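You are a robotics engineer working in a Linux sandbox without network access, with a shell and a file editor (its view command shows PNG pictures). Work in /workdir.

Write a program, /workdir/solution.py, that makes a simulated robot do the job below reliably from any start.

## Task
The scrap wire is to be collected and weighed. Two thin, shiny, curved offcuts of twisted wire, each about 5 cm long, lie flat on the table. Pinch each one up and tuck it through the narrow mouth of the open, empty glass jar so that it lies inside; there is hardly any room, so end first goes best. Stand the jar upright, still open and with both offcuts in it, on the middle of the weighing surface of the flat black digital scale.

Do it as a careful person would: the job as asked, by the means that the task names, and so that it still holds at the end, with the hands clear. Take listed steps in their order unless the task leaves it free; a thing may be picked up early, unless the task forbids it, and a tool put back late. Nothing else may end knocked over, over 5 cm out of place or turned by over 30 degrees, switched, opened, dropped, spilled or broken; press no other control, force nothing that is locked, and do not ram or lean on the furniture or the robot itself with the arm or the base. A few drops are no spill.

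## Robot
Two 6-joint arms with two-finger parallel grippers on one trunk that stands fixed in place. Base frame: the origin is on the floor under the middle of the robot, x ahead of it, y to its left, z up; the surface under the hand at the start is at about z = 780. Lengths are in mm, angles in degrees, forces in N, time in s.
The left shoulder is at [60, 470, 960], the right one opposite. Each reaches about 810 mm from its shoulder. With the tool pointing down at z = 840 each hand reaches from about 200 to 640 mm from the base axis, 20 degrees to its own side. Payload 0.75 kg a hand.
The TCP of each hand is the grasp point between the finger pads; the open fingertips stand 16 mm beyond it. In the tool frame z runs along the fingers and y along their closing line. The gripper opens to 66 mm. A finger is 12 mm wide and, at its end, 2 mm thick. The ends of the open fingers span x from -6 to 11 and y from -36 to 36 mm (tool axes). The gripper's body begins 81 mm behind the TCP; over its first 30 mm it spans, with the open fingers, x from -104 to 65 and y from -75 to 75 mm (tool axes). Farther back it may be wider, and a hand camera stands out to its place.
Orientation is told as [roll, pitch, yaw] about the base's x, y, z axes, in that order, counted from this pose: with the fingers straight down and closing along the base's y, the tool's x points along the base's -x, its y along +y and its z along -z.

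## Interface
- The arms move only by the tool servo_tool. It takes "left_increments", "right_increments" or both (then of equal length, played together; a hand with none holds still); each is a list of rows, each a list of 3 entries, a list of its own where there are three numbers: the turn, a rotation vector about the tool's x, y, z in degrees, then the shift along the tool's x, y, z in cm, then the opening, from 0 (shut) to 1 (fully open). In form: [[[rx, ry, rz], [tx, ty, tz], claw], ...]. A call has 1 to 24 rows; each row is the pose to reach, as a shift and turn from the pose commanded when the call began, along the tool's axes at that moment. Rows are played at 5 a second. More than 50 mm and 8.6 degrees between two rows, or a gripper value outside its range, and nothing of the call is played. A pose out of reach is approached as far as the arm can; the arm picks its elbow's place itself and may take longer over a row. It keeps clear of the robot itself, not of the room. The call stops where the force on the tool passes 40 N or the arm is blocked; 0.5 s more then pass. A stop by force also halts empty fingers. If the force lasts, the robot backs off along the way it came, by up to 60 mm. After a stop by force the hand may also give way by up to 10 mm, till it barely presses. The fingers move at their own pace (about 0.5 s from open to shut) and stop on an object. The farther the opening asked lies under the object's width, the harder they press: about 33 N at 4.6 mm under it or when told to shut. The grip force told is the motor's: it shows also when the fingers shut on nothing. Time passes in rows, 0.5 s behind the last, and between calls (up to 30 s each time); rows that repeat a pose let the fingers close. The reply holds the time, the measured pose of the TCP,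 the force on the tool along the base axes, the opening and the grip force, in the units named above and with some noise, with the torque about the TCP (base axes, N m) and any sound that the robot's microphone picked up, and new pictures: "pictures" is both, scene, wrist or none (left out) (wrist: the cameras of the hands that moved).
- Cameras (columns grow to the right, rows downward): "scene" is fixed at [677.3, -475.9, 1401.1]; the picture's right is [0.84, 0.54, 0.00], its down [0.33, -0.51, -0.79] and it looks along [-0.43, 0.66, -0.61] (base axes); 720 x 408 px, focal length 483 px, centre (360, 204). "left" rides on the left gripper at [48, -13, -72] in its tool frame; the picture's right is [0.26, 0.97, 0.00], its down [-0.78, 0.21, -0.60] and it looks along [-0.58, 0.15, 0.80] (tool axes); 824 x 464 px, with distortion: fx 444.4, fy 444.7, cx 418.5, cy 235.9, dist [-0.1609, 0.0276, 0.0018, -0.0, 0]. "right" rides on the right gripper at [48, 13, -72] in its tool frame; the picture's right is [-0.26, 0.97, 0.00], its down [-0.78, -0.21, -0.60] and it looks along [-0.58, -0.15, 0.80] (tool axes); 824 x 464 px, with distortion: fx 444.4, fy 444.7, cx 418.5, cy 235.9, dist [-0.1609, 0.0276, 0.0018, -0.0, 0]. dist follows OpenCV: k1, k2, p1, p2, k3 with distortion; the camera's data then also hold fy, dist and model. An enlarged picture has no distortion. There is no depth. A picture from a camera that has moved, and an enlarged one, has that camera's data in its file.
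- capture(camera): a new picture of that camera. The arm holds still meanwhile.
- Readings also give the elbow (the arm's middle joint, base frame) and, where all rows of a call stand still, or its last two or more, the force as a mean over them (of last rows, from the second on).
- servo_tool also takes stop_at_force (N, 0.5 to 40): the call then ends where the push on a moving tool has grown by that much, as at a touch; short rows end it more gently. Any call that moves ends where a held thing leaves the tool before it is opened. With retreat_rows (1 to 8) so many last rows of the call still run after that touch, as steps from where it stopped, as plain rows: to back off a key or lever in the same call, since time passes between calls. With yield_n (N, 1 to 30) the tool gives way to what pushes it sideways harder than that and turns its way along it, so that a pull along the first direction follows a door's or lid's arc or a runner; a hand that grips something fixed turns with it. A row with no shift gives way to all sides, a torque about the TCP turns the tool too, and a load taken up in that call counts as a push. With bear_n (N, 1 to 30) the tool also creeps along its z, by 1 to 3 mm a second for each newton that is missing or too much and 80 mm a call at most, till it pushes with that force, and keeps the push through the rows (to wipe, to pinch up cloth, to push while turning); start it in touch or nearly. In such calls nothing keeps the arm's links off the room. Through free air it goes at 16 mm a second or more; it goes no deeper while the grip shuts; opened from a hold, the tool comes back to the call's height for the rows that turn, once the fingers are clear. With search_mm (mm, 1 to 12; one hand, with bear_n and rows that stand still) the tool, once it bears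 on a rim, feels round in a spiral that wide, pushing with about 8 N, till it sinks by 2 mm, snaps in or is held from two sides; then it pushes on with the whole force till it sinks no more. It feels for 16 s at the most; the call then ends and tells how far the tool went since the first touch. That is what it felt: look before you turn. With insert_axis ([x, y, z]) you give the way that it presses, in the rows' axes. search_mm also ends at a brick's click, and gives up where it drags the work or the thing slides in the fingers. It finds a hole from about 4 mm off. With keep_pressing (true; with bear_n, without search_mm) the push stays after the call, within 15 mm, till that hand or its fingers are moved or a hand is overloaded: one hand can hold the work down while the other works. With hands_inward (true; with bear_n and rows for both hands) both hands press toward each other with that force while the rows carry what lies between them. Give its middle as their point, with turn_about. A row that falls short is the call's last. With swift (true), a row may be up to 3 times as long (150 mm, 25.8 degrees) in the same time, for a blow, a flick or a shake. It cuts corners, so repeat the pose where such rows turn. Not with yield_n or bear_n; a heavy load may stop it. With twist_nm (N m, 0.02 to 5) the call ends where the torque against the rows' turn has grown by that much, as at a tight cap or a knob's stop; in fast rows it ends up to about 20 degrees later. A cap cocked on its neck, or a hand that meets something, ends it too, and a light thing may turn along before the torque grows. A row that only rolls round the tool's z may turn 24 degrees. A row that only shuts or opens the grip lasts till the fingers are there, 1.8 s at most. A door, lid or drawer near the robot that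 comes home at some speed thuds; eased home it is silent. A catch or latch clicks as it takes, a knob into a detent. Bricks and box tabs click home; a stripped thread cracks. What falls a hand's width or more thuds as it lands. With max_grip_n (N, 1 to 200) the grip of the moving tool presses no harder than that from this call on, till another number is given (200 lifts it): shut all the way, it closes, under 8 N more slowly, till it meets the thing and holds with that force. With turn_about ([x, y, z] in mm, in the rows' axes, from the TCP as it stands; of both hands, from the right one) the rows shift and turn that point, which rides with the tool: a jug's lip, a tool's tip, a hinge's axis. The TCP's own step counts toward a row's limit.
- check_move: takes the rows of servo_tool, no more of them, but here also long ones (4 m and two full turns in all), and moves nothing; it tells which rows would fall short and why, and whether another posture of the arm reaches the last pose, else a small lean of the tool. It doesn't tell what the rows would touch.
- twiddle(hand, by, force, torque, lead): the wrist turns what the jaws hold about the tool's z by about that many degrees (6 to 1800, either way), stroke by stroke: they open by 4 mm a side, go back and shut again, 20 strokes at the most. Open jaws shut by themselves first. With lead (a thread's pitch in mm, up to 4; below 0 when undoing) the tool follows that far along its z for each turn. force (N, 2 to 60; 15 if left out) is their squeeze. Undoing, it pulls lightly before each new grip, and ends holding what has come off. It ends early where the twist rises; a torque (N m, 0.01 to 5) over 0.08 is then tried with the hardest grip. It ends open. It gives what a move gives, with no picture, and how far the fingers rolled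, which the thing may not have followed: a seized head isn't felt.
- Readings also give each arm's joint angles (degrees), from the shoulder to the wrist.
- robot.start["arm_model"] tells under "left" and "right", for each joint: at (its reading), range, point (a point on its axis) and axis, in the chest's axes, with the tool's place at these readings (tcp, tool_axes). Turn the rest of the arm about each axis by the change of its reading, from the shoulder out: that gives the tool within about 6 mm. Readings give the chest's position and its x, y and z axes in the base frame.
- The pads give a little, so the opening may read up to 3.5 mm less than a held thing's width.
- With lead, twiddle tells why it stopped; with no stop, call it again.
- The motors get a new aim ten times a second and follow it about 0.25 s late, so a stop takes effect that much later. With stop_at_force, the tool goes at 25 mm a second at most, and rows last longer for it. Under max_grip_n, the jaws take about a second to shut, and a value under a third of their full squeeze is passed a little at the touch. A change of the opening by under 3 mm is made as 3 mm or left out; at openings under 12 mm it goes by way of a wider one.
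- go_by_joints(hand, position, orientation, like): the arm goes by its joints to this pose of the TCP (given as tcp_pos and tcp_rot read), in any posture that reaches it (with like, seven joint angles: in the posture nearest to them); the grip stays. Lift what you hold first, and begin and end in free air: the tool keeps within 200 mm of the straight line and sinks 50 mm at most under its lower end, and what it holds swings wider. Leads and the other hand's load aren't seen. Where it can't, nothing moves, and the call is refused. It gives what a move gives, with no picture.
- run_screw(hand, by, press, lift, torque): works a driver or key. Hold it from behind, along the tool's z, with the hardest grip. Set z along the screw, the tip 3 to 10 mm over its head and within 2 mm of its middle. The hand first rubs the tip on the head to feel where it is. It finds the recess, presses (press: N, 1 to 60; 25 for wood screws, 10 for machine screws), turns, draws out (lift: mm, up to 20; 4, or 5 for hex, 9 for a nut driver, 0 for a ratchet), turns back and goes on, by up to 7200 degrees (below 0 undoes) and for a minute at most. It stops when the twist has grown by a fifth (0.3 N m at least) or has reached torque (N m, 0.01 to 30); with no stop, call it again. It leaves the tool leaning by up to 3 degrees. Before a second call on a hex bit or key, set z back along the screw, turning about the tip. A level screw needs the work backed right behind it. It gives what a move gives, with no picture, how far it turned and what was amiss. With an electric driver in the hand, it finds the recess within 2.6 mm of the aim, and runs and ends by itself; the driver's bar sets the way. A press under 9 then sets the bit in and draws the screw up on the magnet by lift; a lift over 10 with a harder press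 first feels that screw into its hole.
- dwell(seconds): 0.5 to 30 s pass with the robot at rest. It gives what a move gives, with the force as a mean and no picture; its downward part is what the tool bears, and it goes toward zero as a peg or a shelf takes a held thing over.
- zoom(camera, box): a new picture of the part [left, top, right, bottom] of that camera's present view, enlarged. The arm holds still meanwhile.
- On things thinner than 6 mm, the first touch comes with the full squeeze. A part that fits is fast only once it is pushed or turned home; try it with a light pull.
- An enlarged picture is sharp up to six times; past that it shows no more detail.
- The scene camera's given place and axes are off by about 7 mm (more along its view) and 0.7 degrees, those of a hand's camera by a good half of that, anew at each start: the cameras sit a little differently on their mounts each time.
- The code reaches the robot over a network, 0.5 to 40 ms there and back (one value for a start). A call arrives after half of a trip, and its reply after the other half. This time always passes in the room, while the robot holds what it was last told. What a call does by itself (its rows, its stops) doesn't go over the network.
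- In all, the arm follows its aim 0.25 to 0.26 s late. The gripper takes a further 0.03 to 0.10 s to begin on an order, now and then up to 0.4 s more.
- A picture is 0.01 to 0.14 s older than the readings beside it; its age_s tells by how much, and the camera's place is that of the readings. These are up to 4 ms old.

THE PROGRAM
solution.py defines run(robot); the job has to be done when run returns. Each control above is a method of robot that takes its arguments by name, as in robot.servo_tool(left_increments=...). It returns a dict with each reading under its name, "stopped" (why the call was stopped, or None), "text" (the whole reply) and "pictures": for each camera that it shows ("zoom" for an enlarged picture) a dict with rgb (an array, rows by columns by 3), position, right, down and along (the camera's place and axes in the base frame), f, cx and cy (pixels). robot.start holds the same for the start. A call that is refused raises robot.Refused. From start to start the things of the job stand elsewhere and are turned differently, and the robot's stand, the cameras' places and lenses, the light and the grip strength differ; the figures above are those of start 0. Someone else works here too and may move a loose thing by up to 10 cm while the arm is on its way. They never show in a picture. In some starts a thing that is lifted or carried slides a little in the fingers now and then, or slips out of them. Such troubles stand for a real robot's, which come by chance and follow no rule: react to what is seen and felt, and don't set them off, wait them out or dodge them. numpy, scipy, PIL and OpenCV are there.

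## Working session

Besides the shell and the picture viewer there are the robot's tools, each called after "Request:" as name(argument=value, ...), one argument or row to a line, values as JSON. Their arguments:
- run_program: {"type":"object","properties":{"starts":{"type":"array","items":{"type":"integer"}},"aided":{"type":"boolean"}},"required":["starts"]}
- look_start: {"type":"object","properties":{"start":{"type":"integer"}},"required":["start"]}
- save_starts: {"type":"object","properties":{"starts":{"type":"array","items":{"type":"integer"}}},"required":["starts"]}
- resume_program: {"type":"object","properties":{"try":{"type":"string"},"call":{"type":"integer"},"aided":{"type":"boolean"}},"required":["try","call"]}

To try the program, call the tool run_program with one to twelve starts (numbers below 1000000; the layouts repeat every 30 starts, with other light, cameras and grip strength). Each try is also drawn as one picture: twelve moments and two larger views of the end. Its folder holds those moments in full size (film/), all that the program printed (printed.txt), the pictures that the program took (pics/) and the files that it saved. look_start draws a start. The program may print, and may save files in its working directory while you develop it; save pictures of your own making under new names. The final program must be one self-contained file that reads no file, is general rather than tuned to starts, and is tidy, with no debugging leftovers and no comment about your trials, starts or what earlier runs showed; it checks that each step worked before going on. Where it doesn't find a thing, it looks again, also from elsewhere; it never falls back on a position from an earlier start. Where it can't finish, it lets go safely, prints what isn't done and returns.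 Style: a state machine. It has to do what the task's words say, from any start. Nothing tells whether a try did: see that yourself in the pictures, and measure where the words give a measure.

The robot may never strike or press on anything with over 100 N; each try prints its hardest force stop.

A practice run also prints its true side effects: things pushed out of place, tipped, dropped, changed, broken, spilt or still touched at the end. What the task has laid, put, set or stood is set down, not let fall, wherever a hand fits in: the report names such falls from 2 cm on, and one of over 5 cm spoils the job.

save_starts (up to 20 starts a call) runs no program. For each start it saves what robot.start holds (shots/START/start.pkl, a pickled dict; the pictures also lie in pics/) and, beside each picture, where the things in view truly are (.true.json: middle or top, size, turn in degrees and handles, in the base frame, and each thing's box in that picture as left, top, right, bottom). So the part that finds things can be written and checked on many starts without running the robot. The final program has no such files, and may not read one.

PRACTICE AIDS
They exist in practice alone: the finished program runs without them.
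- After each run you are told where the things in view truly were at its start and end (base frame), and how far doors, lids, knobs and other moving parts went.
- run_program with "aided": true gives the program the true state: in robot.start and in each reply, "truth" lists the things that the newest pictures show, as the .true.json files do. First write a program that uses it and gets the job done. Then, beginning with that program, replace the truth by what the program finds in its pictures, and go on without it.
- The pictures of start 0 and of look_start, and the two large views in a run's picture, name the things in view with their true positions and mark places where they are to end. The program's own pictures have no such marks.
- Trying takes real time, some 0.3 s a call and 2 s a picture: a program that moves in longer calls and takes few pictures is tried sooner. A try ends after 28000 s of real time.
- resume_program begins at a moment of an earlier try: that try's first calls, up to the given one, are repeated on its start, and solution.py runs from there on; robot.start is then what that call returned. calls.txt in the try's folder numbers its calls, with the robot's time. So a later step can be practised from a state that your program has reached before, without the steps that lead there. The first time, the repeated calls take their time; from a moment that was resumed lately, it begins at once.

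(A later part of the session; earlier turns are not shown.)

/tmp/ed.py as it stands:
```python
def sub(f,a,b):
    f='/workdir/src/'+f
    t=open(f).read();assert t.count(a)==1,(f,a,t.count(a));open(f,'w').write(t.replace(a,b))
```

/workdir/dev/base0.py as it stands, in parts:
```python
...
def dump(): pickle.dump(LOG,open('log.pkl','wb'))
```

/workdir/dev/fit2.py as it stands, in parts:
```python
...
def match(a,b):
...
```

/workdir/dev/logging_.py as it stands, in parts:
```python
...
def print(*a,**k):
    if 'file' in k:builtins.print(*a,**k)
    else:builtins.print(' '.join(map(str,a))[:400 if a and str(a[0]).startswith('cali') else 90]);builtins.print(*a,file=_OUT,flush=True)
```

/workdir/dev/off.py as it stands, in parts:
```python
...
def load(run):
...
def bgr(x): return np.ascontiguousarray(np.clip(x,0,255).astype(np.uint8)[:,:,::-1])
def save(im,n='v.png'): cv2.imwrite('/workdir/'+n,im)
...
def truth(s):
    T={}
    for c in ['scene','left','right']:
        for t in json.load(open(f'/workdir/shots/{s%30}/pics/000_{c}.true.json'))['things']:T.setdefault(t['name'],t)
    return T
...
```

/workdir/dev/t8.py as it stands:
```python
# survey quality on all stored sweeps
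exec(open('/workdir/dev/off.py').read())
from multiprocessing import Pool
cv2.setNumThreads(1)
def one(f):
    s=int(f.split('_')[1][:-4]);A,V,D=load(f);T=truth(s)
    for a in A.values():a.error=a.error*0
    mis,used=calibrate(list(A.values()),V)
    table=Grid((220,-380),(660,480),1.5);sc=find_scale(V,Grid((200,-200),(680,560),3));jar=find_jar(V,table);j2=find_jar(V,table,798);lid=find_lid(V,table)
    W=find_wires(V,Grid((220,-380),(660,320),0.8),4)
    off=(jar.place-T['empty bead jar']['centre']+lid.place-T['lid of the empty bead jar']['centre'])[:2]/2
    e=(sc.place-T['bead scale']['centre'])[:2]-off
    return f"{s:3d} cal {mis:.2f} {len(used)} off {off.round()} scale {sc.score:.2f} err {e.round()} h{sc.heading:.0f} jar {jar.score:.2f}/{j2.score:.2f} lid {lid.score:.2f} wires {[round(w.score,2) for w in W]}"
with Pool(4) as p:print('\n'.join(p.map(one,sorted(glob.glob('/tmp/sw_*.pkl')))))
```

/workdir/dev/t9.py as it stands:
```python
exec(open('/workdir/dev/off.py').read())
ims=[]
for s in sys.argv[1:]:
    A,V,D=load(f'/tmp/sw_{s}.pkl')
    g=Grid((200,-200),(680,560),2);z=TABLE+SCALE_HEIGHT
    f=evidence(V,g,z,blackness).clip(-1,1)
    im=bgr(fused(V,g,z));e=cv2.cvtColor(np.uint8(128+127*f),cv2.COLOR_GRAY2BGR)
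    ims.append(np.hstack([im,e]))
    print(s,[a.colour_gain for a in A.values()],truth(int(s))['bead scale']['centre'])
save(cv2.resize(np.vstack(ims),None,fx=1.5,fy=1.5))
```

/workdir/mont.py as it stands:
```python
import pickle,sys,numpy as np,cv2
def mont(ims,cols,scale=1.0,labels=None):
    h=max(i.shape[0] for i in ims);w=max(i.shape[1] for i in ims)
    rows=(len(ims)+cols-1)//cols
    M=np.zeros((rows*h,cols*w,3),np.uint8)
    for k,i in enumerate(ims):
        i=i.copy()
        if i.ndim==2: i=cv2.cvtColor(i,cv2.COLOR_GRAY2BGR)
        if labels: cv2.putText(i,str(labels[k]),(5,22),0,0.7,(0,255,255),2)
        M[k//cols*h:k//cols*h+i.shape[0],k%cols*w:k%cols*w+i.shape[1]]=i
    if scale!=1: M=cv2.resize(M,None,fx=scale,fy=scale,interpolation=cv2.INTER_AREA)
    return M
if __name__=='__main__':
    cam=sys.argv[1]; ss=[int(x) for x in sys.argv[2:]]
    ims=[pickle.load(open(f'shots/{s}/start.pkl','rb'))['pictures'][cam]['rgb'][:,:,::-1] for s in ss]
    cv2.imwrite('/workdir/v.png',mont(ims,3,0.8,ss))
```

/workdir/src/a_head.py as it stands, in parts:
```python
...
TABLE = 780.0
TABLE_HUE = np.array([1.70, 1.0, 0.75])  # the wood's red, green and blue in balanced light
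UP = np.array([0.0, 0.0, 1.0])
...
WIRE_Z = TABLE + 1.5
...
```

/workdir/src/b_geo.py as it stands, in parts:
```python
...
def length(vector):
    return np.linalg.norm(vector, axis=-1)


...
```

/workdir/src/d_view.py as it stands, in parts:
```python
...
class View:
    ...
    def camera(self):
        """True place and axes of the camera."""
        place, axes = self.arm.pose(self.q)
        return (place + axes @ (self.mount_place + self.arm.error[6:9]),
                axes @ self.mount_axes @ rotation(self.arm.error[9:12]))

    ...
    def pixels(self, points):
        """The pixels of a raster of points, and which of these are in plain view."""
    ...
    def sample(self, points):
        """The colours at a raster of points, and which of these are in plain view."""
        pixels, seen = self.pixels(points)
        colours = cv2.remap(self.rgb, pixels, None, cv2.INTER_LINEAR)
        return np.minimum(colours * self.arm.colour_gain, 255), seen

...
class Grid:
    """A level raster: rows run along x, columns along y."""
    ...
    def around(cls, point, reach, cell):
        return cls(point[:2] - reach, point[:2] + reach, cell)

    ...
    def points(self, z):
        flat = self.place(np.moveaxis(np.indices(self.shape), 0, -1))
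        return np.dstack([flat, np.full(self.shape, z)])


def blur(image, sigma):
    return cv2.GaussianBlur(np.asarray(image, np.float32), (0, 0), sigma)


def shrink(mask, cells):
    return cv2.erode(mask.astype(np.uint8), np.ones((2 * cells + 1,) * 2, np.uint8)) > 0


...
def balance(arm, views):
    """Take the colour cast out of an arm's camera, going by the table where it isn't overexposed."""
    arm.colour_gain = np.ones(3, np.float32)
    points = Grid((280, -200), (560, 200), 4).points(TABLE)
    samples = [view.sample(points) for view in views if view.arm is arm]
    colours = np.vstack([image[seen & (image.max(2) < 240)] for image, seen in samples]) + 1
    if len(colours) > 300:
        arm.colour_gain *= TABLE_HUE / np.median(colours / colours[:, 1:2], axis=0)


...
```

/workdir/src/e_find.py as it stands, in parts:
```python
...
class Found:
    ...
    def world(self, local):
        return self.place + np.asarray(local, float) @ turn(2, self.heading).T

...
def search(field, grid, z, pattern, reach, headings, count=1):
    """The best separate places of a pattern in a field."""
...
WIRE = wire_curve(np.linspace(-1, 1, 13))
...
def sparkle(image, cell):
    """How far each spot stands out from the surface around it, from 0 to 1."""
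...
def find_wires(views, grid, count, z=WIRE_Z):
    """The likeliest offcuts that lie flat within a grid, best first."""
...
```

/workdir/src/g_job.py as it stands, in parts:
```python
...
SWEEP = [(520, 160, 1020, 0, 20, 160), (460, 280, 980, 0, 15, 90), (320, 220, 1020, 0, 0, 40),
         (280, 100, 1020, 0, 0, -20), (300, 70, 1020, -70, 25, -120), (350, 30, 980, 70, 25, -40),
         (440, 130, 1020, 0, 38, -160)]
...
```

View /workdir/runs/014_start94/film.png

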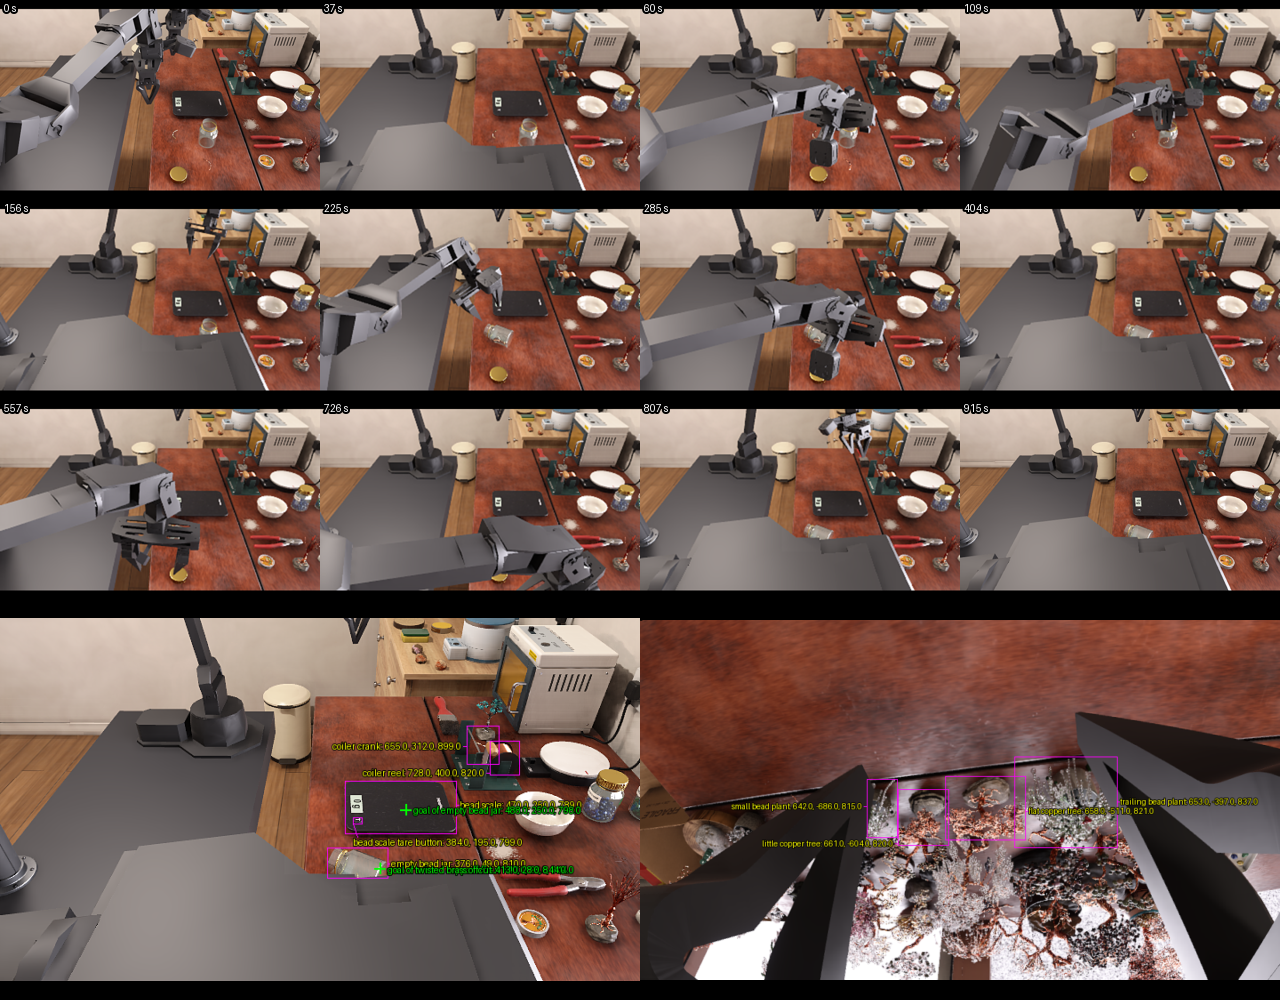

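```bash
cd /workdir && cat > dev/t15.py <<'EOF'
import glob,re,sys,numpy as np
for f in sorted(sum([glob.glob(f'/workdir/runs/{a}/log.txt') for a in sys.argv[1:]],[])):
    L=open(f).read().split('\n');last=None;sc=None
    for i,l in enumerate(L):
        m=re.search(r'find_scale \[\(\[([-\d.]+), ([-\d.]+)',l)
        if m:sc=(float(m[1]),float(m[2]))
        m=re.match(r'\s+([lr]) (\d+) tcp \[([^\]]*)\].*gap ([\d.]+) F \[([^\]]*)\] t ([\d.]+)',l)
        if m:last=(m[1],np.array(m[3].split(),float),float(m[4]),float(m[6]))
        if l.startswith('== carry'):
            g=last;rows=[];bl=''
            for k in L[i+1:]:
                if k.startswith('=='):break
                if 'BLOCKED' in k:bl=k[10:70]
                m=re.match(r'\s+([lr]) (\d+) tcp \[([^\]]*)\].*gap ([\d.]+) F \[([^\]]*)\] t ([\d.]+)',k)
                if m:rows.append((np.array(m[3].split(),float),float(m[4]),float(m[6])))
            print(f.split('/')[3],g[0],g[1].round(),g[2],'edge',sc and sc[1]-85,'lift',[f'{r[0][2]-g[1][2]:.0f}/{r[1]}' for r in rows[:3]], ('LOST at %s dt %.1f '%(rows[-1][0].round(),rows[-1][2]-g[3])+bl) if bl else '')
EOF
python dev/t15.py '01*' | cut -c1-220
```

```text
Traceback (most recent call last):
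  File "/workdir/dev/t15.py", line 16, in <module>
    print(f.split('/')[3],g[0],g[1].round(),g[2],'edge',sc and sc[1]-85,'lift',[f'{r[0][2]-g[1][2]:.0f}/{r[1]}' for r in rows[:3]], ('LOST at %s dt %.1f '%(rows[-1][0].round(),rows[-1][2]-g[3])+bl) if bl else '')
                          ~^^^
TypeError: 'NoneType' object is not subscriptable
```

```bash
cd /workdir && sed -i "s/if l.startswith('== carry'):/if l.startswith('== carry') and last:/" dev/t15.py && python dev/t15.py '01*' | cut -c1-220
```

```text
013_start39 l [444. 109. 873.] 46.1 edge 167.0 lift ['26/46.1', '30/46.1', '0/46.1'] 
013_start39 l [353. 103. 873.] 46.1 edge 167.0 lift ['28/46.1', '30/45.7', '18/45.7'] 
013_start75 l [436.  81. 876.] 45.5 edge 217.0 lift ['22/45.5', '29/45.5', '-0/45.5'] 
013_start75 l [357. 106. 874.] 45.2 edge 217.0 lift ['27/45.2', '33/45.2', '18/45.2'] 
013_start81 l [437. 106. 875.] 45.5 edge 166.0 lift ['26/45.5', '33/45.5', '18/45.5'] 
013_start87 l [446.  54. 872.] 46.3 edge 161.0 lift ['26/46.3', '34/46.3', '18/46.3'] 
014_start103 l [516. -15. 871.] 47.1 edge 164.0 lift ['20/44.8', '36/44.8', '22/44.8'] 
014_start104 l [476. 119. 875.] 46.0 edge 212.0 lift ['24/46.0', '31/46.0', '18/46.0'] 
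014_start106 l [467. -44. 872.] 45.1 edge 167.0 lift ['15/45.1', '33/45.1', '18/45.1'] 
014_start108 l [506.  91. 875.] 45.3 edge 222.0 lift ['22/45.3', '34/45.3', '18/45.3'] 
014_start109 l [340.  15. 875.] 45.1 edge 117.0 lift ['25/45.1', '32/45.1', '18/45.1'] 
014_start110 l [461. 110. 873.] 46.2 edge 163.0 lift ['26/46.2', '32/46.2', '18/46.2'] 
014_start112 l [400.  75. 872.] 45.6 edge 164.0 lift ['27/45.6', '32/0.0'] LOST at [422. 199. 905.] dt 4.2 stopped in row 7 (left hand): the held thing left the tool; 
014_start112 l [414. 130. 875.] 45.0 edge 167.0 lift ['25/45.0', '32/45.0', '18/45.0'] 
014_start113 l [524.  42. 874.] 45.6 edge 112.0 lift ['19/45.6', '24/44.5', '18/44.5'] 
014_start113 l [454. 177. 891.] 45.2 edge 117.0 lift ['10/45.2', '11/45.2', '-0/45.2'] 
014_start114 l [495.  91. 873.] 45.9 edge 217.0 lift ['22/45.9', '37/45.9', '31/45.9'] 
014_start116 l [504.  -5. 874.] 46.0 edge 168.0 lift ['17/46.0', '34/46.0', '18/46.0'] 
014_start94 l [468.  51. 873.] 45.7 edge 168.0 lift ['25/45.7', '29/0.0'] LOST at [472. 145. 902.] dt 3.7 stopped in row 6 (left hand): the held thing left the tool; 
```

```bash
cd /workdir && for f in $(grep -l "left the tool" runs/*/log.txt); do echo "## $f"; grep -B7 -A1 "BLOCKED.*left the tool" $f | grep -v "^  look" | sed 's/ q \[[^]]*\]//; s/ lead \[[^]]*\]//' | cut -c1-130 | tail -7; awk '/BLOCKED.*left the tool/{f=1} f&&/find_scale|find_jar/{print; n++; if(n==3)exit}' $f | cut -c1-100; done
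```

```text
## runs/011_start36/log.txt
== pinch inside 1
    r 2 tcp [278.3  50.5 798.5] gap 18.0 F [ 8. 26. -4.]
    r 4 tcp [282.3  51.9 794.7] gap 18.3 F [ -8. -21.   6.]
    r 1 tcp [282.6  52.7 794.8] gap 18.1 F [ 5. 14. -0.]
    r 4 tcp [282.7  53.  795.3] gap 3.0 F [ 4. 15.  1.]
  BLOCKED stopped in row 3 (right hand): the held thing left the tool; the commanded pose is now the measured one | time_s: 120.9 
    r 4 tcp [281.6  53.7 810.4] gap 0.0 F [-2. -5.  0.]
   find_scale [([423.0, 300.0, 798.0], 0, 0.58)]
   find_jar [([374.5, 101.5, 780.0], 0, np.float64(0.68))]
   find_jar [([366.6, 102.2, 798.0], 0, np.float64(0.15))]
## runs/011_start37/log.txt
    l 5 tcp [402.8  21.3 869.3] gap 66.0 F [-3.  4.  4.]
    l 1 tcp [403.4  21.6 869.2] gap 66.0 F [-5.  5. -1.]
    l 4 tcp [403.8  21.1 870.1] gap 47.3 F [ 0. -1.  1.]
== carry inside 2
    l 7 tcp [403.2  22.2 893.4] gap 46.1 F [ -1.  -1. -10.]
  BLOCKED stopped in row 6 (left hand): the held thing left the tool; the commanded pose is now the measured one | time_s: 160.6 l
    l 18 tcp [414.6 100.4 894.1] gap 0.0 F [-1.  1. -0.]
   find_scale [([423.0, 250.0, 798.0], 0, 0.54)]
   find_jar [([410.1, 47.9, 780.0], 0, np.float64(0.68))]
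   find_jar [([644.4, 459.4, 798.0], 0, np.float64(0.09))]
## runs/011_start39/log.txt
   find_jar [([402.6, 78.6, 780.0], 0, np.float64(0.67))]
    l 3 tcp [397.4  82.1 899.6] gap 65.9 F [ 3. -3.  6.]
    l 6 tcp [398.   81.8 873.6] gap 65.9 F [ 1. -3.  6.]
    l 1 tcp [398.1  81.6 873.7] gap 65.9 F [ 5. -6. -1.]
    l 4 tcp [398.2  81.6 873.7] gap 45.0 F [ 6. -8.  0.]
  BLOCKED stopped in row 9 (left hand): the held thing left the tool; the commanded pose is now the measured one | time_s: 511.2 l
    l 34 tcp [435.2 166.9 959.2] gap 0.0 F [ 4. -3.  3.]
   find_scale [([463.0, 252.0, 798.0], 0, 0.73)]
   find_jar [([404.5, 44.5, 780.0], 0, np.float64(0.67))]
   find_jar [([395.9, 48.3, 798.0], 0, np.float64(0.07))]
## runs/011_start51/log.txt
    l 2 tcp [436.7 106.1 895.9] gap 66.1 F [ 2. -2.  7.]
    l 5 tcp [435.9 107.  871.7] gap 66.1 F [ 2. -1.  7.]
    l 1 tcp [435.6 107.6 871.5] gap 66.1 F [-8.  8. -2.]
    l 4 tcp [435.8 106.5 872.2] gap 46.1 F [ 3. -4.  1.]
== carry inside 1
  BLOCKED stopped in row 6 (left hand): the held thing left the tool; the commanded pose is now the measured one | time_s: 114.3 l
    l 7 tcp [436.2 104.9 901.4] gap 0.0 F [ 2. -3.  1.]
   find_scale [([423.0, 252.0, 798.0], 0, 0.58)]
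   find_jar [([445.4, 104.9, 780.0], 0, np.float64(0.62))]
   find_jar [([644.8, 461.3, 798.0], 0, np.float64(0.11))]
## runs/014_start112/log.txt
    l 5 tcp [398.5  74.4 872.3] gap 66.0 F [ 3. -4.  6.] t 184.4
    l 1 tcp [398.6  74.8 872. ] gap 66.0 F [-5.  5. -4.] t 185.1
    l 4 tcp [399.5  74.9 872.2] gap 45.6 F [ 2. -3.  0.] t 186.6
== carry inside 2
    l 6 tcp [398.9  74.5 899.4] gap 45.6 F [ -1.   1. -12.] t 188.3
  BLOCKED stopped in row 7 (left hand): the held thing left the tool; the commanded pose is now the measured one | 
    l 10 tcp [422.  199.2 904.7] gap 0.0 F [-5.  5. -1.] t 190.8
   find_scale [([421.0, 249.0, 798.0], 0, 0.7)]
   find_jar [([419.5, 127.0, 780.0], 0, np.float64(0.54))]
   find_jar [([618.8, 358.2, 798.0], 0, np.float64(0.07))]
## runs/014_start94/log.txt
    l 6 tcp [467.8  50.9 872.7] gap 66.0 F [ 3. -4.  7.] t 165.1
    l 1 tcp [468.   50.9 872.8] gap 66.0 F [ 2. -0.  0.] t 165.8
    l 4 tcp [467.8  51.  873.1] gap 45.7 F [-12.  12.   1.] t 167.3
== carry inside 2
    l 5 tcp [468.5  51.7 898. ] gap 45.7 F [ -1.   2. -10.] t 168.9
  BLOCKED stopped in row 6 (left hand): the held thing left the tool; the commanded pose is now the measured one | 
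    l 12 tcp [471.9 145.1 901.7] gap 0.0 F [ 1.  0. -1.] t 171.0
   find_scale [([464.0, 252.0, 798.0], 0, 0.77)]
   find_jar [([401.9, -105.1, 780.0], 0, np.float64(0.05))]
   find_jar [([625.4, 351.7, 798.0], 0, np.float64(0.06))]
```

```bash
cd /workdir && cat > dev/mksw.py <<'EOF'
# store the first sweep of runs as /tmp/sw_N.pkl
import pickle,glob,sys
for f in sum([glob.glob(f'/workdir/runs/{a}/log.pkl') for a in sys.argv[1:]],[]):
    s=int(f.split('start')[1].split('/')[0]);D=pickle.load(open(f,'rb'));D['views']=D['views'][:14];pickle.dump(D,open(f'/tmp/sw_{s}.pkl','wb'))
EOF
python dev/mksw.py '014*'; head -40 runs/014_start115/log.txt | grep -i calib | tail -1; python dev/t9.py 115 114; python - <<'EOF'
exec(open('/workdir/dev/off.py').read())
A,V,D=load('/tmp/sw_115.pkl')
save(mont([bgr(V[i].rgb) for i in (0,1,4,7,11,12)],3,0.5,[str(i) for i in (0,1,4,7,11,12)]),'v1.png')
EOF
```

```text
   calibrate (np.float64(0.31), 14)
115 [array([1.1083103 , 1.        , 0.96268654], dtype=float32), array([0.95625  , 1.       , 1.0096154], dtype=float32)] [420.0, 200.0, 789.0]
114 [array([1.0112069, 1.       , 1.0280899], dtype=float32), array([1.034434  , 1.        , 0.99242425], dtype=float32)] [420.0, 300.0, 789.0]
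```

View /workdir/v.png

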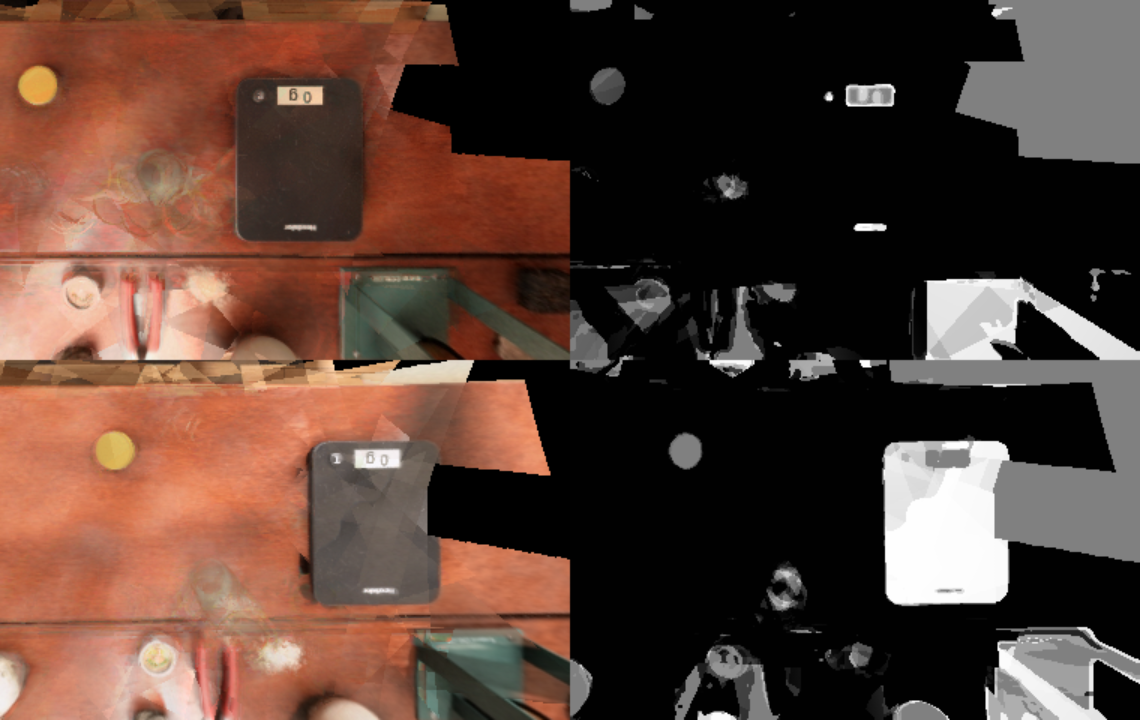

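View /workdir/v1.png

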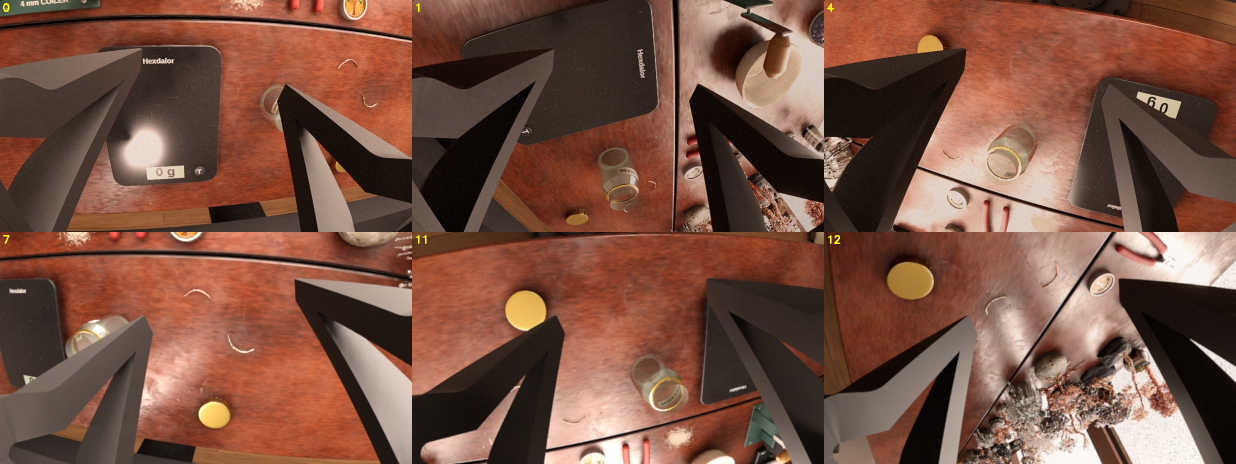

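```bash
cd /workdir && cat > dev/t11.py <<'EOF'
exec(open('/workdir/dev/off.py').read())
R=[];N=[]
for f in sorted(glob.glob('/tmp/sw_*.pkl')):
    s=int(f.split('_')[1][:-4]);A,V,D=load(f);T=truth(s);c=np.array(T['bead scale']['centre'])
    for a in A.values():
        a.colour_gain=np.ones(3,np.float32)
        P=Grid((280,-200),(560,200),4).points(TABLE)
        col=np.vstack([blur(im,1)[se&(im.max(2)<240)] for im,se in (v.sample(P) for v in V if v.arm is a)])+1
        r=np.log(col/col[:,1:2])
        P=Grid(c[:2]-45,c[:2]+45,3).points(798)
        b=np.vstack([im[se] for im,se in (v.sample(P) for v in V if v.arm is a)])+1
        if len(b)<100:continue
        br=np.median(np.log(b/b[:,1:2]),0)
        F=[]
        for v in V:
            if v.arm is a:
                im=blur(v.rgb,2)[330:440,20:80].reshape(-1,3),blur(v.rgb,2)[330:440,700:780].reshape(-1,3);F+=im
        F=np.vstack(F);F=F[(F[:,1]>25)&(F.max(1)<240)];fr=np.median(np.log(F/F[:,1:2]),0)
        R.append([br[0],*np.percentile(r[:,0],[50,70,80,90]),fr[0],br[2],np.median(r[:,2]),fr[2]]);N.append((s,a.side))
R=np.array(R)
print('scale raw',R[:,0].mean().round(3),R[:,0].std().round(3),R[:,0].min().round(2),R[:,0].max().round(2))
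for k,n in enumerate(['p50','p70','p80','p90','finger'],1):
    d=R[:,k]-R[:,0];print(n,'raw',R[:,k].mean().round(3),R[:,k].std().round(3),R[:,k].min().round(2),'diff',d.mean().round(3),d.std().round(3),d.min().round(2),N[d.argmin()],d.max().round(2))
print('blue',R[:,6:].mean(0),R[:,6:].std(0),(R[:,7]-R[:,6]).std(),(R[:,8]-R[:,6]).std())
for n,r in zip(N,R):
    if n[0] in(115,63,66,70,36):print(n,r.round(2))
EOF
python dev/t11.py
```

```text
scale raw 0.107 0.048 0.0 0.25
p50 raw 0.527 0.055 0.37 diff 0.42 0.046 0.16 (115, 'left') 0.49
p70 raw 0.593 0.053 0.45 diff 0.485 0.031 0.38 (115, 'left') 0.55
p80 raw 0.625 0.054 0.48 diff 0.518 0.029 0.44 (115, 'left') 0.59
p90 raw 0.666 0.056 0.53 diff 0.559 0.029 0.49 (116, 'left') 0.63
finger raw 0.092 0.055 -0.02 diff -0.016 0.035 -0.09 (5, 'right') 0.06
blue [-0.06633109 -0.28234702 -0.05546064] [0.05147756 0.05803384 0.06709005] 0.032325760731646586 0.045840653581980466
(115, 'left') [ 0.25  0.42  0.63  0.69  0.76  0.22 -0.15 -0.24 -0.15]
(115, 'right') [ 0.19  0.56  0.67  0.71  0.76  0.14 -0.12 -0.3  -0.09]
(36, 'left') [ 0.09  0.53  0.58  0.6   0.64  0.09 -0.01 -0.23 -0.03]
(36, 'right') [ 0.08  0.56  0.62  0.64  0.68  0.06 -0.03 -0.27 -0.01]
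(63, 'left') [ 0.15  0.6   0.64  0.67  0.7   0.21 -0.07 -0.33 -0.16]
(63, 'right') [ 0.11  0.56  0.61  0.64  0.67  0.12 -0.08 -0.35 -0.1 ]
(66, 'left') [ 0.19  0.55  0.64  0.68  0.72  0.14 -0.11 -0.29 -0.09]
(66, 'right') [ 0.15  0.54  0.62  0.66  0.7   0.11 -0.12 -0.3  -0.08]
(70, 'left') [ 0.18  0.6   0.65  0.67  0.71  0.21 -0.19 -0.42 -0.2 ]
(70, 'right') [ 0.16  0.6   0.65  0.68  0.72  0.16 -0.18 -0.42 -0.16]
```

```bash
cd /workdir && python - <<'EOF'
exec(open('/tmp/ed.py').read())
sub('d_view.py','''    """Take the colour cast out of an arm's camera, going by the table where it isn't overexposed."""''','''    """Take the colour cast out of an arm's camera, going by the table where no glare pales it."""''')
sub('d_view.py','''    colours = np.vstack([image[seen & (image.max(2) < 240)] for image, seen in samples]) + 1
    if len(colours) > 300:
        arm.colour_gain *= TABLE_HUE / np.median(colours / colours[:, 1:2], axis=0)
''','''    colours = np.vstack([blur(image, 1)[shrink(seen & (image.max(2) < 240), 1)] for image, seen in samples]) + 1
    if len(colours) > 300:
        hues = colours / colours[:, 1:2]
        arm.colour_gain *= TABLE_HUE / np.median(hues[hues[:, 0] >= np.percentile(hues[:, 0], 70)], axis=0)
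''')
sub('g_job.py','(350, 30, 980, 70, 25, -40)','(350, 25, 980, 80, 25, -40)')
EOF
python - <<'EOF'
exec(open('/workdir/dev/off.py').read())
G=[]
for f in sorted(glob.glob('/tmp/sw_*.pkl')):
    A,V,D=load(f);G+=[TABLE_HUE/a.colour_gain for a in A.values()]
print(np.mean(G,0),np.std(G,0),np.min(G,0),np.max(G,0))
EOF
```

```text
[1.91308997 1.         0.69080399] [0.10428039 0.         0.04168324] [1.65677182 1.         0.60098455] [2.15184624 1.         0.77652193]
```

```bash
cd /workdir && sed -i 's/TABLE_HUE = np.array(\[1.70, 1.0, 0.75\])/TABLE_HUE = np.array([1.88, 1.0, 0.70])/' src/a_head.py && python dev/t8.py | cut -c1-130; python - <<'EOF'
exec(open('/workdir/dev/off.py').read())
A,V,D=load('014_start114')
ims=[];L=[]
p=np.array([283.,45,781.5])
for i in (3,4,10,11,12,14,15,16):
    v=V[i];g=Grid.around(p,45,0.4) if i!=15 else Grid.around(np.array([525.,-22,0]),45,0.4);im,se=v.sample(g.points(781.5))
    ims+=[bgr(im),bgr(np.dstack([255*sparkle(im,0.4)*se]*3))];L+=[str(i),'']
save(mont(ims,6,0.9,L))
save(mont([bgr(V[i].rgb) for i in (14,15)],2,0.75,['14','15']),'v1.png')
EOF
```

```text
  0 cal 0.19 14 off [2. 0.] scale 0.77 err [-1. -1.] h0 jar 0.57/0.13 lid 0.85 wires [0.63, 0.51, 0.38, 0.3]
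  1 cal 0.19 14 off [5. 2.] scale 0.79 err [-1. -0.] h0 jar 0.62/0.08 lid 0.89 wires [0.67, 0.58, 0.36, 0.34]
103 cal 0.19 14 off [ 0. -1.] scale 0.83 err [-0. -0.] h0 jar 0.47/0.11 lid 0.89 wires [0.71, 0.63, 0.42, 0.36]
104 cal 0.21 14 off [-6. -3.] scale 0.80 err [ 1. -1.] h0 jar 0.67/0.12 lid 0.85 wires [0.67, 0.57, 0.32, 0.31]
106 cal 0.23 14 off [-1.  2.] scale 0.81 err [-4.  0.] h0 jar 0.53/0.08 lid 0.89 wires [0.69, 0.61, 0.34, 0.28]
108 cal 0.28 14 off [2. 7.] scale 0.73 err [-4. -1.] h0 jar 0.46/0.11 lid 0.88 wires [0.61, 0.42, 0.31, 0.21]
109 cal 0.31 14 off [2. 1.] scale 0.82 err [-2. -0.] h0 jar 0.66/0.12 lid 0.88 wires [0.63, 0.56, 0.31, 0.31]
110 cal 0.23 14 off [-2. -1.] scale 0.78 err [ 0. -0.] h0 jar 0.59/0.09 lid 0.92 wires [0.61, 0.52, 0.32, 0.31]
112 cal 0.25 14 off [2. 1.] scale 0.73 err [-1. -2.] h0 jar 0.60/0.07 lid 0.91 wires [0.59, 0.56, 0.32, 0.28]
113 cal 0.18 14 off [-2. -2.] scale 0.80 err [ 2. -1.] h0 jar 0.51/0.09 lid 0.95 wires [0.62, 0.56, 0.29, 0.28]
114 cal 0.23 14 off [-0.  2.] scale 0.66 err [-4. -0.] h0 jar 0.51/0.09 lid 0.85 wires [0.51, 0.42, 0.26, 0.25]
115 cal 0.29 14 off [-8. -1.] scale 0.79 err [ 1. -1.] h0 jar 0.47/0.08 lid 0.92 wires [0.72, 0.58, 0.34, 0.28]
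116 cal 0.21 14 off [-3.  1.] scale 0.75 err [-1. -2.] h0 jar 0.36/0.08 lid 0.80 wires [0.56, 0.48, 0.33, 0.24]
  2 cal 0.23 14 off [2. 4.] scale 0.77 err [-3. -1.] h0 jar 0.52/0.10 lid 0.77 wires [0.62, 0.52, 0.33, 0.28]
  3 cal 0.22 14 off [ 1. -3.] scale 0.81 err [ 1. -3.] h0 jar 0.62/0.10 lid 0.74 wires [0.62, 0.58, 0.33, 0.31]
 33 cal 0.22 14 off [ 1. -3.] scale 0.83 err [ 2. -2.] h0 jar 0.60/0.09 lid 0.77 wires [0.67, 0.64, 0.36, 0.29]
 36 cal 0.25 14 off [4. 0.] scale 0.74 err [-2. -1.] h0 jar 0.55/0.14 lid 0.91 wires [0.63, 0.56, 0.3, 0.27]
 37 cal 0.19 14 off [ 1. -1.] scale 0.83 err [ 1. -1.] h0 jar 0.64/0.10 lid 0.83 wires [0.66, 0.65, 0.32, 0.3]
 39 cal 0.21 14 off [-6.  2.] scale 0.83 err [-1. -0.] h0 jar 0.61/0.11 lid 0.88 wires [0.6, 0.55, 0.32, 0.22]
 42 cal 0.22 14 off [0. 2.] scale 0.77 err [-1. -2.] h0 jar 0.63/0.10 lid 0.91 wires [0.64, 0.63, 0.32, 0.31]
 45 cal 0.25 14 off [-0.  5.] scale 0.76 err [-4. -1.] h0 jar 0.61/0.10 lid 0.89 wires [0.65, 0.52, 0.38, 0.35]
  5 cal 0.25 14 off [9. 1.] scale 0.75 err [-2.  0.] h0 jar 0.55/0.09 lid 0.86 wires [0.65, 0.59, 0.33, 0.28]
 51 cal 0.18 14 off [2. 1.] scale 0.80 err [-0. -1.] h0 jar 0.63/0.11 lid 0.85 wires [0.66, 0.64, 0.37, 0.31]
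 57 cal 0.21 14 off [-2. -5.] scale 0.79 err [ 2. -1.] h0 jar 0.55/0.09 lid 0.84 wires [0.59, 0.55, 0.29, 0.25]
  6 cal 0.33 14 off [4. 1.] scale 0.73 err [-0. -3.] h0 jar 0.59/0.14 lid 0.89 wires [0.66, 0.63, 0.31, 0.31]
 63 cal 0.22 14 off [ 2. -3.] scale 0.85 err [ 2. -2.] h0 jar 0.74/0.10 lid 0.73 wires [0.62, 0.57, 0.31, 0.31]
 66 cal 0.21 14 off [4. 0.] scale 0.76 err [-0. -2.] h0 jar 0.56/0.13 lid 0.89 wires [0.7, 0.62, 0.38, 0.34]
 70 cal 0.21 14 off [2. 0.] scale 0.72 err [-1. -0.] h0 jar 0.66/0.10 lid 0.88 wires [0.64, 0.52, 0.29, 0.28]
 75 cal 0.23 14 off [-0.  5.] scale 0.76 err [-3. -2.] h0 jar 0.63/0.10 lid 0.90 wires [0.66, 0.59, 0.3, 0.28]
  8 cal 0.20 14 off [-5.  1.] scale 0.84 err [ 0. -1.] h0 jar 0.66/0.16 lid 0.89 wires [0.61, 0.52, 0.35, 0.34]
 81 cal 0.22 14 off [2. 2.] scale 0.77 err [ 0. -1.] h0 jar 0.59/0.09 lid 0.90 wires [0.61, 0.6, 0.38, 0.35]
 87 cal 0.24 14 off [-4. -5.] scale 0.81 err [ 2. -1.] h0 jar 0.54/0.11 lid 0.89 wires [0.72, 0.64, 0.4, 0.31]
  9 cal 0.25 14 off [-6.  3.] scale 0.79 err [-1. -2.] h0 jar 0.58/0.11 lid 0.87 wires [0.64, 0.59, 0.28, 0.26]
 94 cal 0.23 14 off [-3.  3.] scale 0.81 err [-3. -1.] h0 jar 0.56/0.08 lid 0.83 wires [0.75, 0.62, 0.32, 0.31]
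```

View /workdir/v.png

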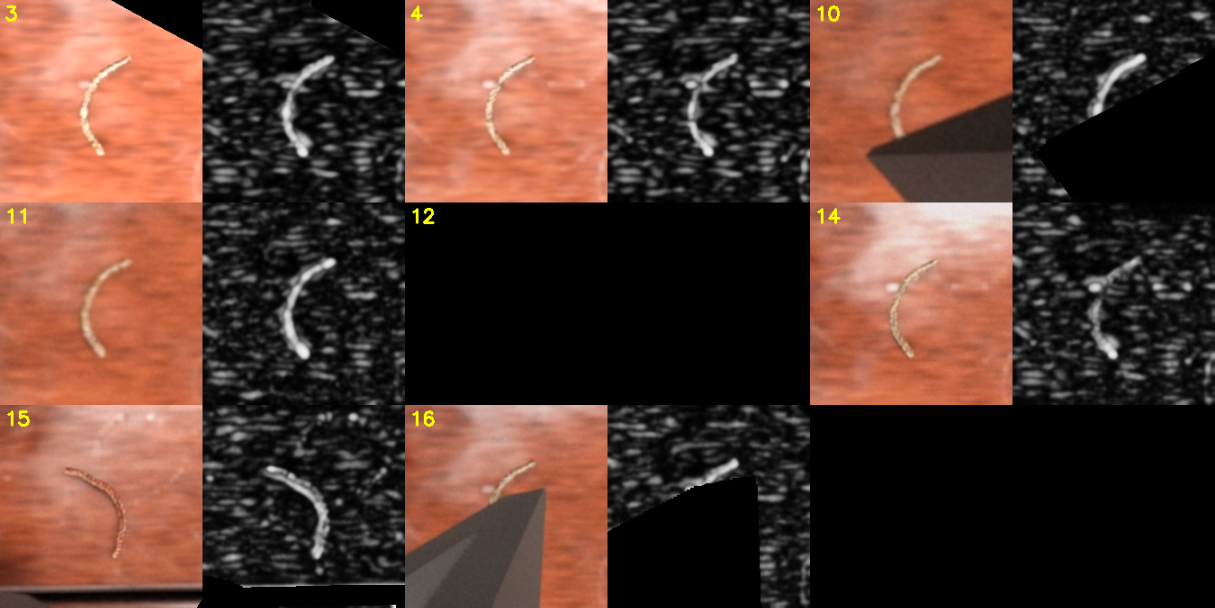

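View /workdir/v1.png

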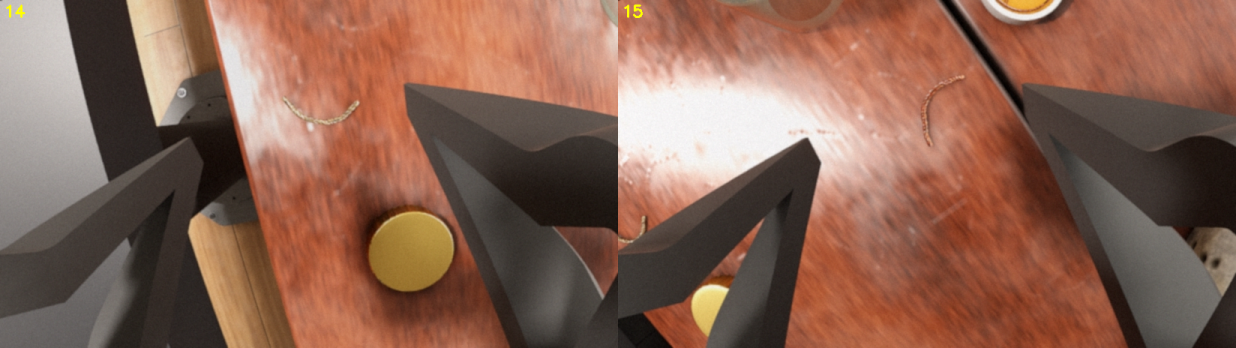

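```bash
cd /workdir && cat > dev/mkw.py <<'EOF'
# crops of the table around true offcuts and around false hints, from close views and sweeps
exec(open('/workdir/dev/off.py').read())
from multiprocessing import Pool
cv2.setNumThreads(1)
def one(r):
    try:A,V,D=load(r)
    except Exception as e:return []
    s=int(r.split('start')[1]);T=truth(s)
    if len(V)<16 or V[13].tag!='calibrate':return []
    H=find_wires(V[:14],Grid((220,-380),(660,320),0.8),8)
    tr=[np.array(T[k]['centre']) for k in T if 'offcut' in k]
    out=[]
    first=next((i for i,v in enumerate(V) if v.tag=='pinch'),len(V))
    for h in H:
        d=min([length((h.place-t)[:2]) for t in tr]+[99]);lab=d<16
        if 16<=d<45:continue
        if lab and any(o['lab'] and length(o['place']-h.place)<20 for o in out):continue
        g=Grid.around(h.place,42,0.5);P=g.points(WIRE_Z)
        for i,v in enumerate(V[:min(first,24)]):
            _,se=v.pixels(h.world(WIRE)[None])
            if se.mean()<0.9:continue
            im,seen=v.sample(P);eye=v.camera()[0]
            out.append(dict(run=r,i=i,tag=v.tag,lab=lab,place=h.place,heading=h.heading,hs=h.score,im=im.astype(np.uint8),seen=seen,dist=length(eye-h.place),cos=(eye[2]-WIRE_Z)/length(eye-h.place)))
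    return out
runs=sorted(x.split('/')[-1] for a in sys.argv[1:] for x in glob.glob('/workdir/runs/'+a))
with Pool(4) as p:X=sum(p.map(one,runs),[])
pickle.dump(X,open('/tmp/wires.pkl','wb'));print(len(X),sum(x['lab'] for x in X),Counter((x['tag'],bool(x['lab'])) for x in X))
EOF
python dev/mkw.py '010*' '011*' '013*' '014*'
```

```text
1286 830 Counter({('calibrate', True): 685, ('calibrate', False): 413, ('survey', True): 80, ('approach', True): 35, ('survey', False): 32, ('approach_wire', True): 16, ('count', True): 14, ('count', False): 6, ('approach', False): 5})
```

```bash
cd /workdir && cat > dev/ew.py <<'EOF'
exec(open('/workdir/dev/off.py').read())
from multiprocessing import Pool
cv2.setNumThreads(1)
X=pickle.load(open('/tmp/wires.pkl','rb'))
def ripple(image,cell,s0=0.25,s1=0.9):
    shade = blur(np.log(image + 25), s0 / cell)
    ax, ay = np.gradient(shade, cell,axis=(0,1))
    xx, yy, xy = (blur(part.mean(2), s1 / cell) for part in (ax**2, ay**2, ax * ay))
    return np.sqrt(np.maximum((xx + yy) / 2 - np.hypot((xx - yy) / 2, xy),0))
def sat(x,floor,k,cell,cap):
    return x**2/(x**2+(floor+k*blur(np.minimum(x,cap),6/cell))**2)
def maha(image,cell,rip=0,k=1.8,eps=1e-5):
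    L=np.log(image+25);ground=np.log(cv2.medianBlur(image.astype(np.uint8), int(4.5 / cell) * 2 + 1)+25.)
    d=blur(L-ground,0.4/cell).reshape(-1,3)
    keep=length(d)<np.percentile(length(d),95)
    W=np.linalg.cholesky(np.linalg.inv(np.cov(d[keep].T)+eps*np.eye(3)))
    odd=blur(length(d@W).reshape(image.shape[:2]),0.5/cell)
    return odd
def m1(image,cell):return sat(maha(image,cell),0.5,1.5,cell,4)
def m2(image,cell):return sat(ripple(image,cell),0.004,1.5,cell,0.03)
def m3(image,cell):return (sparkle(image,cell)+m2(image,cell))/2
def m4(image,cell):return (m1(image,cell)+m2(image,cell))/2
def m5(image,cell):return np.maximum(m1(image,cell),m2(image,cell))
def m6(image,cell):return np.maximum(sparkle(image,cell),m2(image,cell))
def m7(image,cell):return sat(ripple(image,cell,0.25,0.6),0.004,1.5,cell,0.03)
M=dict(sparkle=sparkle,glitter=glitter,maha=m1,rip=m2,rip6=m7,sp_rip=m3,ma_rip=m4,max_ma_rip=m5,max_sp_rip=m6)
if os.path.exists('/workdir/dev/ew2.py'):exec(open('/workdir/dev/ew2.py').read())
def one(x):
    im=x['im'].astype(np.float32);seen=x['seen'];im[~seen]=np.median(im[seen],0);g=Grid.around(x['place'],42,0.5);out=[]
    for m in M.values():
        f=np.float32(m(im,0.5)*shrink(seen,2))
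        hs=x['heading']+np.arange(-4,5,4) if x['lab'] else range(0,360,20)
        w,=search(f,g,0,wire_pattern,36,hs);out.append(w.score)
    return out
with Pool(4) as p:S=np.array(p.map(one,X))
lab=np.array([x['lab'] for x in X]);dist=np.array([x['dist'] for x in X])
for name,sel in(('close',dist<235),('mid',(dist>=235)&(dist<330)),('far',dist>=330)):
    print(name,(sel&lab).sum(),(sel&~lab).sum())
    for k,n in enumerate(M):
        t=np.sort(S[sel&lab,k]);f=np.sort(S[sel&~lab,k])
        print(f'  {n:12s} true',t[:4].round(2),np.percentile(t,[10,50]).round(2),'false',np.median(f).round(2),np.percentile(f,90).round(2),f[-3:].round(2))
pickle.dump((list(M),S),open('/tmp/ws.pkl','wb'))
EOF
rm -f dev/ew2.py; time python dev/ew.py
```

```text
close 71 3
  sparkle      true [0.25 0.31 0.47 0.56] [0.58 0.7 ] false 0.54 0.61 [0.53 0.54 0.63]
  glitter      true [0.63 0.63 0.65 0.66] [0.78 0.87] false 0.53 0.55 [0.45 0.53 0.55]
  maha         true [0.41 0.45 0.45 0.51] [0.55 0.67] false 0.44 0.47 [0.43 0.44 0.47]
  rip          true [0.42 0.45 0.47 0.52] [0.56 0.65] false 0.46 0.49 [0.44 0.46 0.5 ]
  rip6         true [0.44 0.48 0.49 0.54] [0.59 0.69] false 0.47 0.48 [0.43 0.47 0.48]
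  sp_rip       true [0.34 0.36 0.5  0.57] [0.6  0.67] false 0.42 0.43 [0.38 0.42 0.43]
  ma_rip       true [0.43 0.43 0.49 0.53] [0.59 0.65] false 0.4 0.42 [0.39 0.4  0.42]
  max_ma_rip   true [0.41 0.42 0.53 0.54] [0.59 0.64] false 0.46 0.49 [0.45 0.46 0.5 ]
  max_sp_rip   true [0.39 0.41 0.54 0.58] [0.59 0.65] false 0.51 0.51 [0.44 0.51 0.51]
mid 103 23
  sparkle      true [0.26 0.41 0.43 0.46] [0.56 0.68] false 0.36 0.56 [0.56 0.59 0.6 ]
  glitter      true [0.3  0.32 0.32 0.33] [0.49 0.76] false 0.44 0.51 [0.51 0.53 0.54]
  maha         true [0.27 0.45 0.49 0.49] [0.53 0.67] false 0.4 0.52 [0.53 0.54 0.61]
  rip          true [0.2  0.27 0.31 0.31] [0.37 0.54] false 0.36 0.43 [0.43 0.44 0.44]
  rip6         true [0.19 0.28 0.31 0.32] [0.37 0.56] false 0.34 0.42 [0.42 0.43 0.44]
  sp_rip       true [0.22 0.39 0.45 0.45] [0.48 0.61] false 0.33 0.39 [0.39 0.39 0.41]
  ma_rip       true [0.23 0.43 0.45 0.46] [0.49 0.6 ] false 0.33 0.38 [0.38 0.41 0.42]
  max_ma_rip   true [0.24 0.44 0.48 0.5 ] [0.54 0.63] false 0.42 0.46 [0.46 0.46 0.54]
  max_sp_rip   true [0.23 0.42 0.46 0.48] [0.52 0.62] false 0.38 0.49 [0.49 0.49 0.5 ]
far 656 430
  sparkle      true [0.24 0.25 0.26 0.26] [0.43 0.61] false 0.37 0.53 [0.73 0.74 0.77]
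  glitter      true [0.03 0.03 0.04 0.04] [0.26 0.61] false 0.4 0.52 [0.59 0.6  0.6 ]
  maha         true [0.24 0.25 0.25 0.26] [0.45 0.62] false 0.4 0.5 [0.71 0.72 0.75]
  rip          true [0.14 0.15 0.17 0.17] [0.32 0.5 ] false 0.35 0.42 [0.49 0.49 0.53]
  rip6         true [0.13 0.15 0.16 0.17] [0.31 0.5 ] false 0.33 0.42 [0.48 0.48 0.53]
  sp_rip       true [0.18 0.21 0.22 0.22] [0.39 0.55] false 0.31 0.4 [0.58 0.6  0.63]
  ma_rip       true [0.18 0.19 0.22 0.22] [0.41 0.55] false 0.34 0.4 [0.58 0.59 0.62]
  max_ma_rip   true [0.21 0.22 0.24 0.26] [0.46 0.6 ] false 0.41 0.48 [0.66 0.68 0.7 ]
  max_sp_rip   true [0.21 0.22 0.24 0.26] [0.43 0.58] false 0.38 0.47 [0.63 0.65 0.68]
real	2m51.200s
user	5m34.150s
sys	0m0.358s
```

```bash
cd /workdir && python - <<'EOF'
exec(open('/workdir/dev/off.py').read())
X=pickle.load(open('/tmp/wires.pkl','rb'));N,S=pickle.load(open('/tmp/ws.pkl','rb'))
sel=[i for i,x in enumerate(X) if not x['lab'] and x['dist']<330]
sel.sort(key=lambda i:-(S[i,0]+S[i,1]))
low=sorted([i for i,x in enumerate(X) if x['lab'] and x['dist']<300],key=lambda i:S[i,0]+S[i,1])[:7]
ims=[];L=[]
for i in sel[:14]+low:
    x=X[i];ims.append(bgr(x['im']));L.append(f"{x['place'][0]:.0f},{x['place'][1]:.0f} {S[i,0]:.2f} {S[i,1]:.2f}")
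save(mont(ims,7,1.1,L))
fp=np.array([x['place'][:2] for x in X if not x['lab']]);print(np.percentile(fp[:,0],[0,5,25,50,75,100]))
print([(X[i]['run'],X[i]['i'],round(X[i]['dist'])) for i in low])
EOF
```

```text
[223.5  302.4  589.3  598.15 632.   680.6 ]
[('014_start114', 17, 202), ('014_start114', 14, 199), ('014_start108', 16, 273), ('014_start108', 17, 236), ('014_start114', 15, 196), ('014_start110', 17, 254), ('010_start2', 8, 290)]
```

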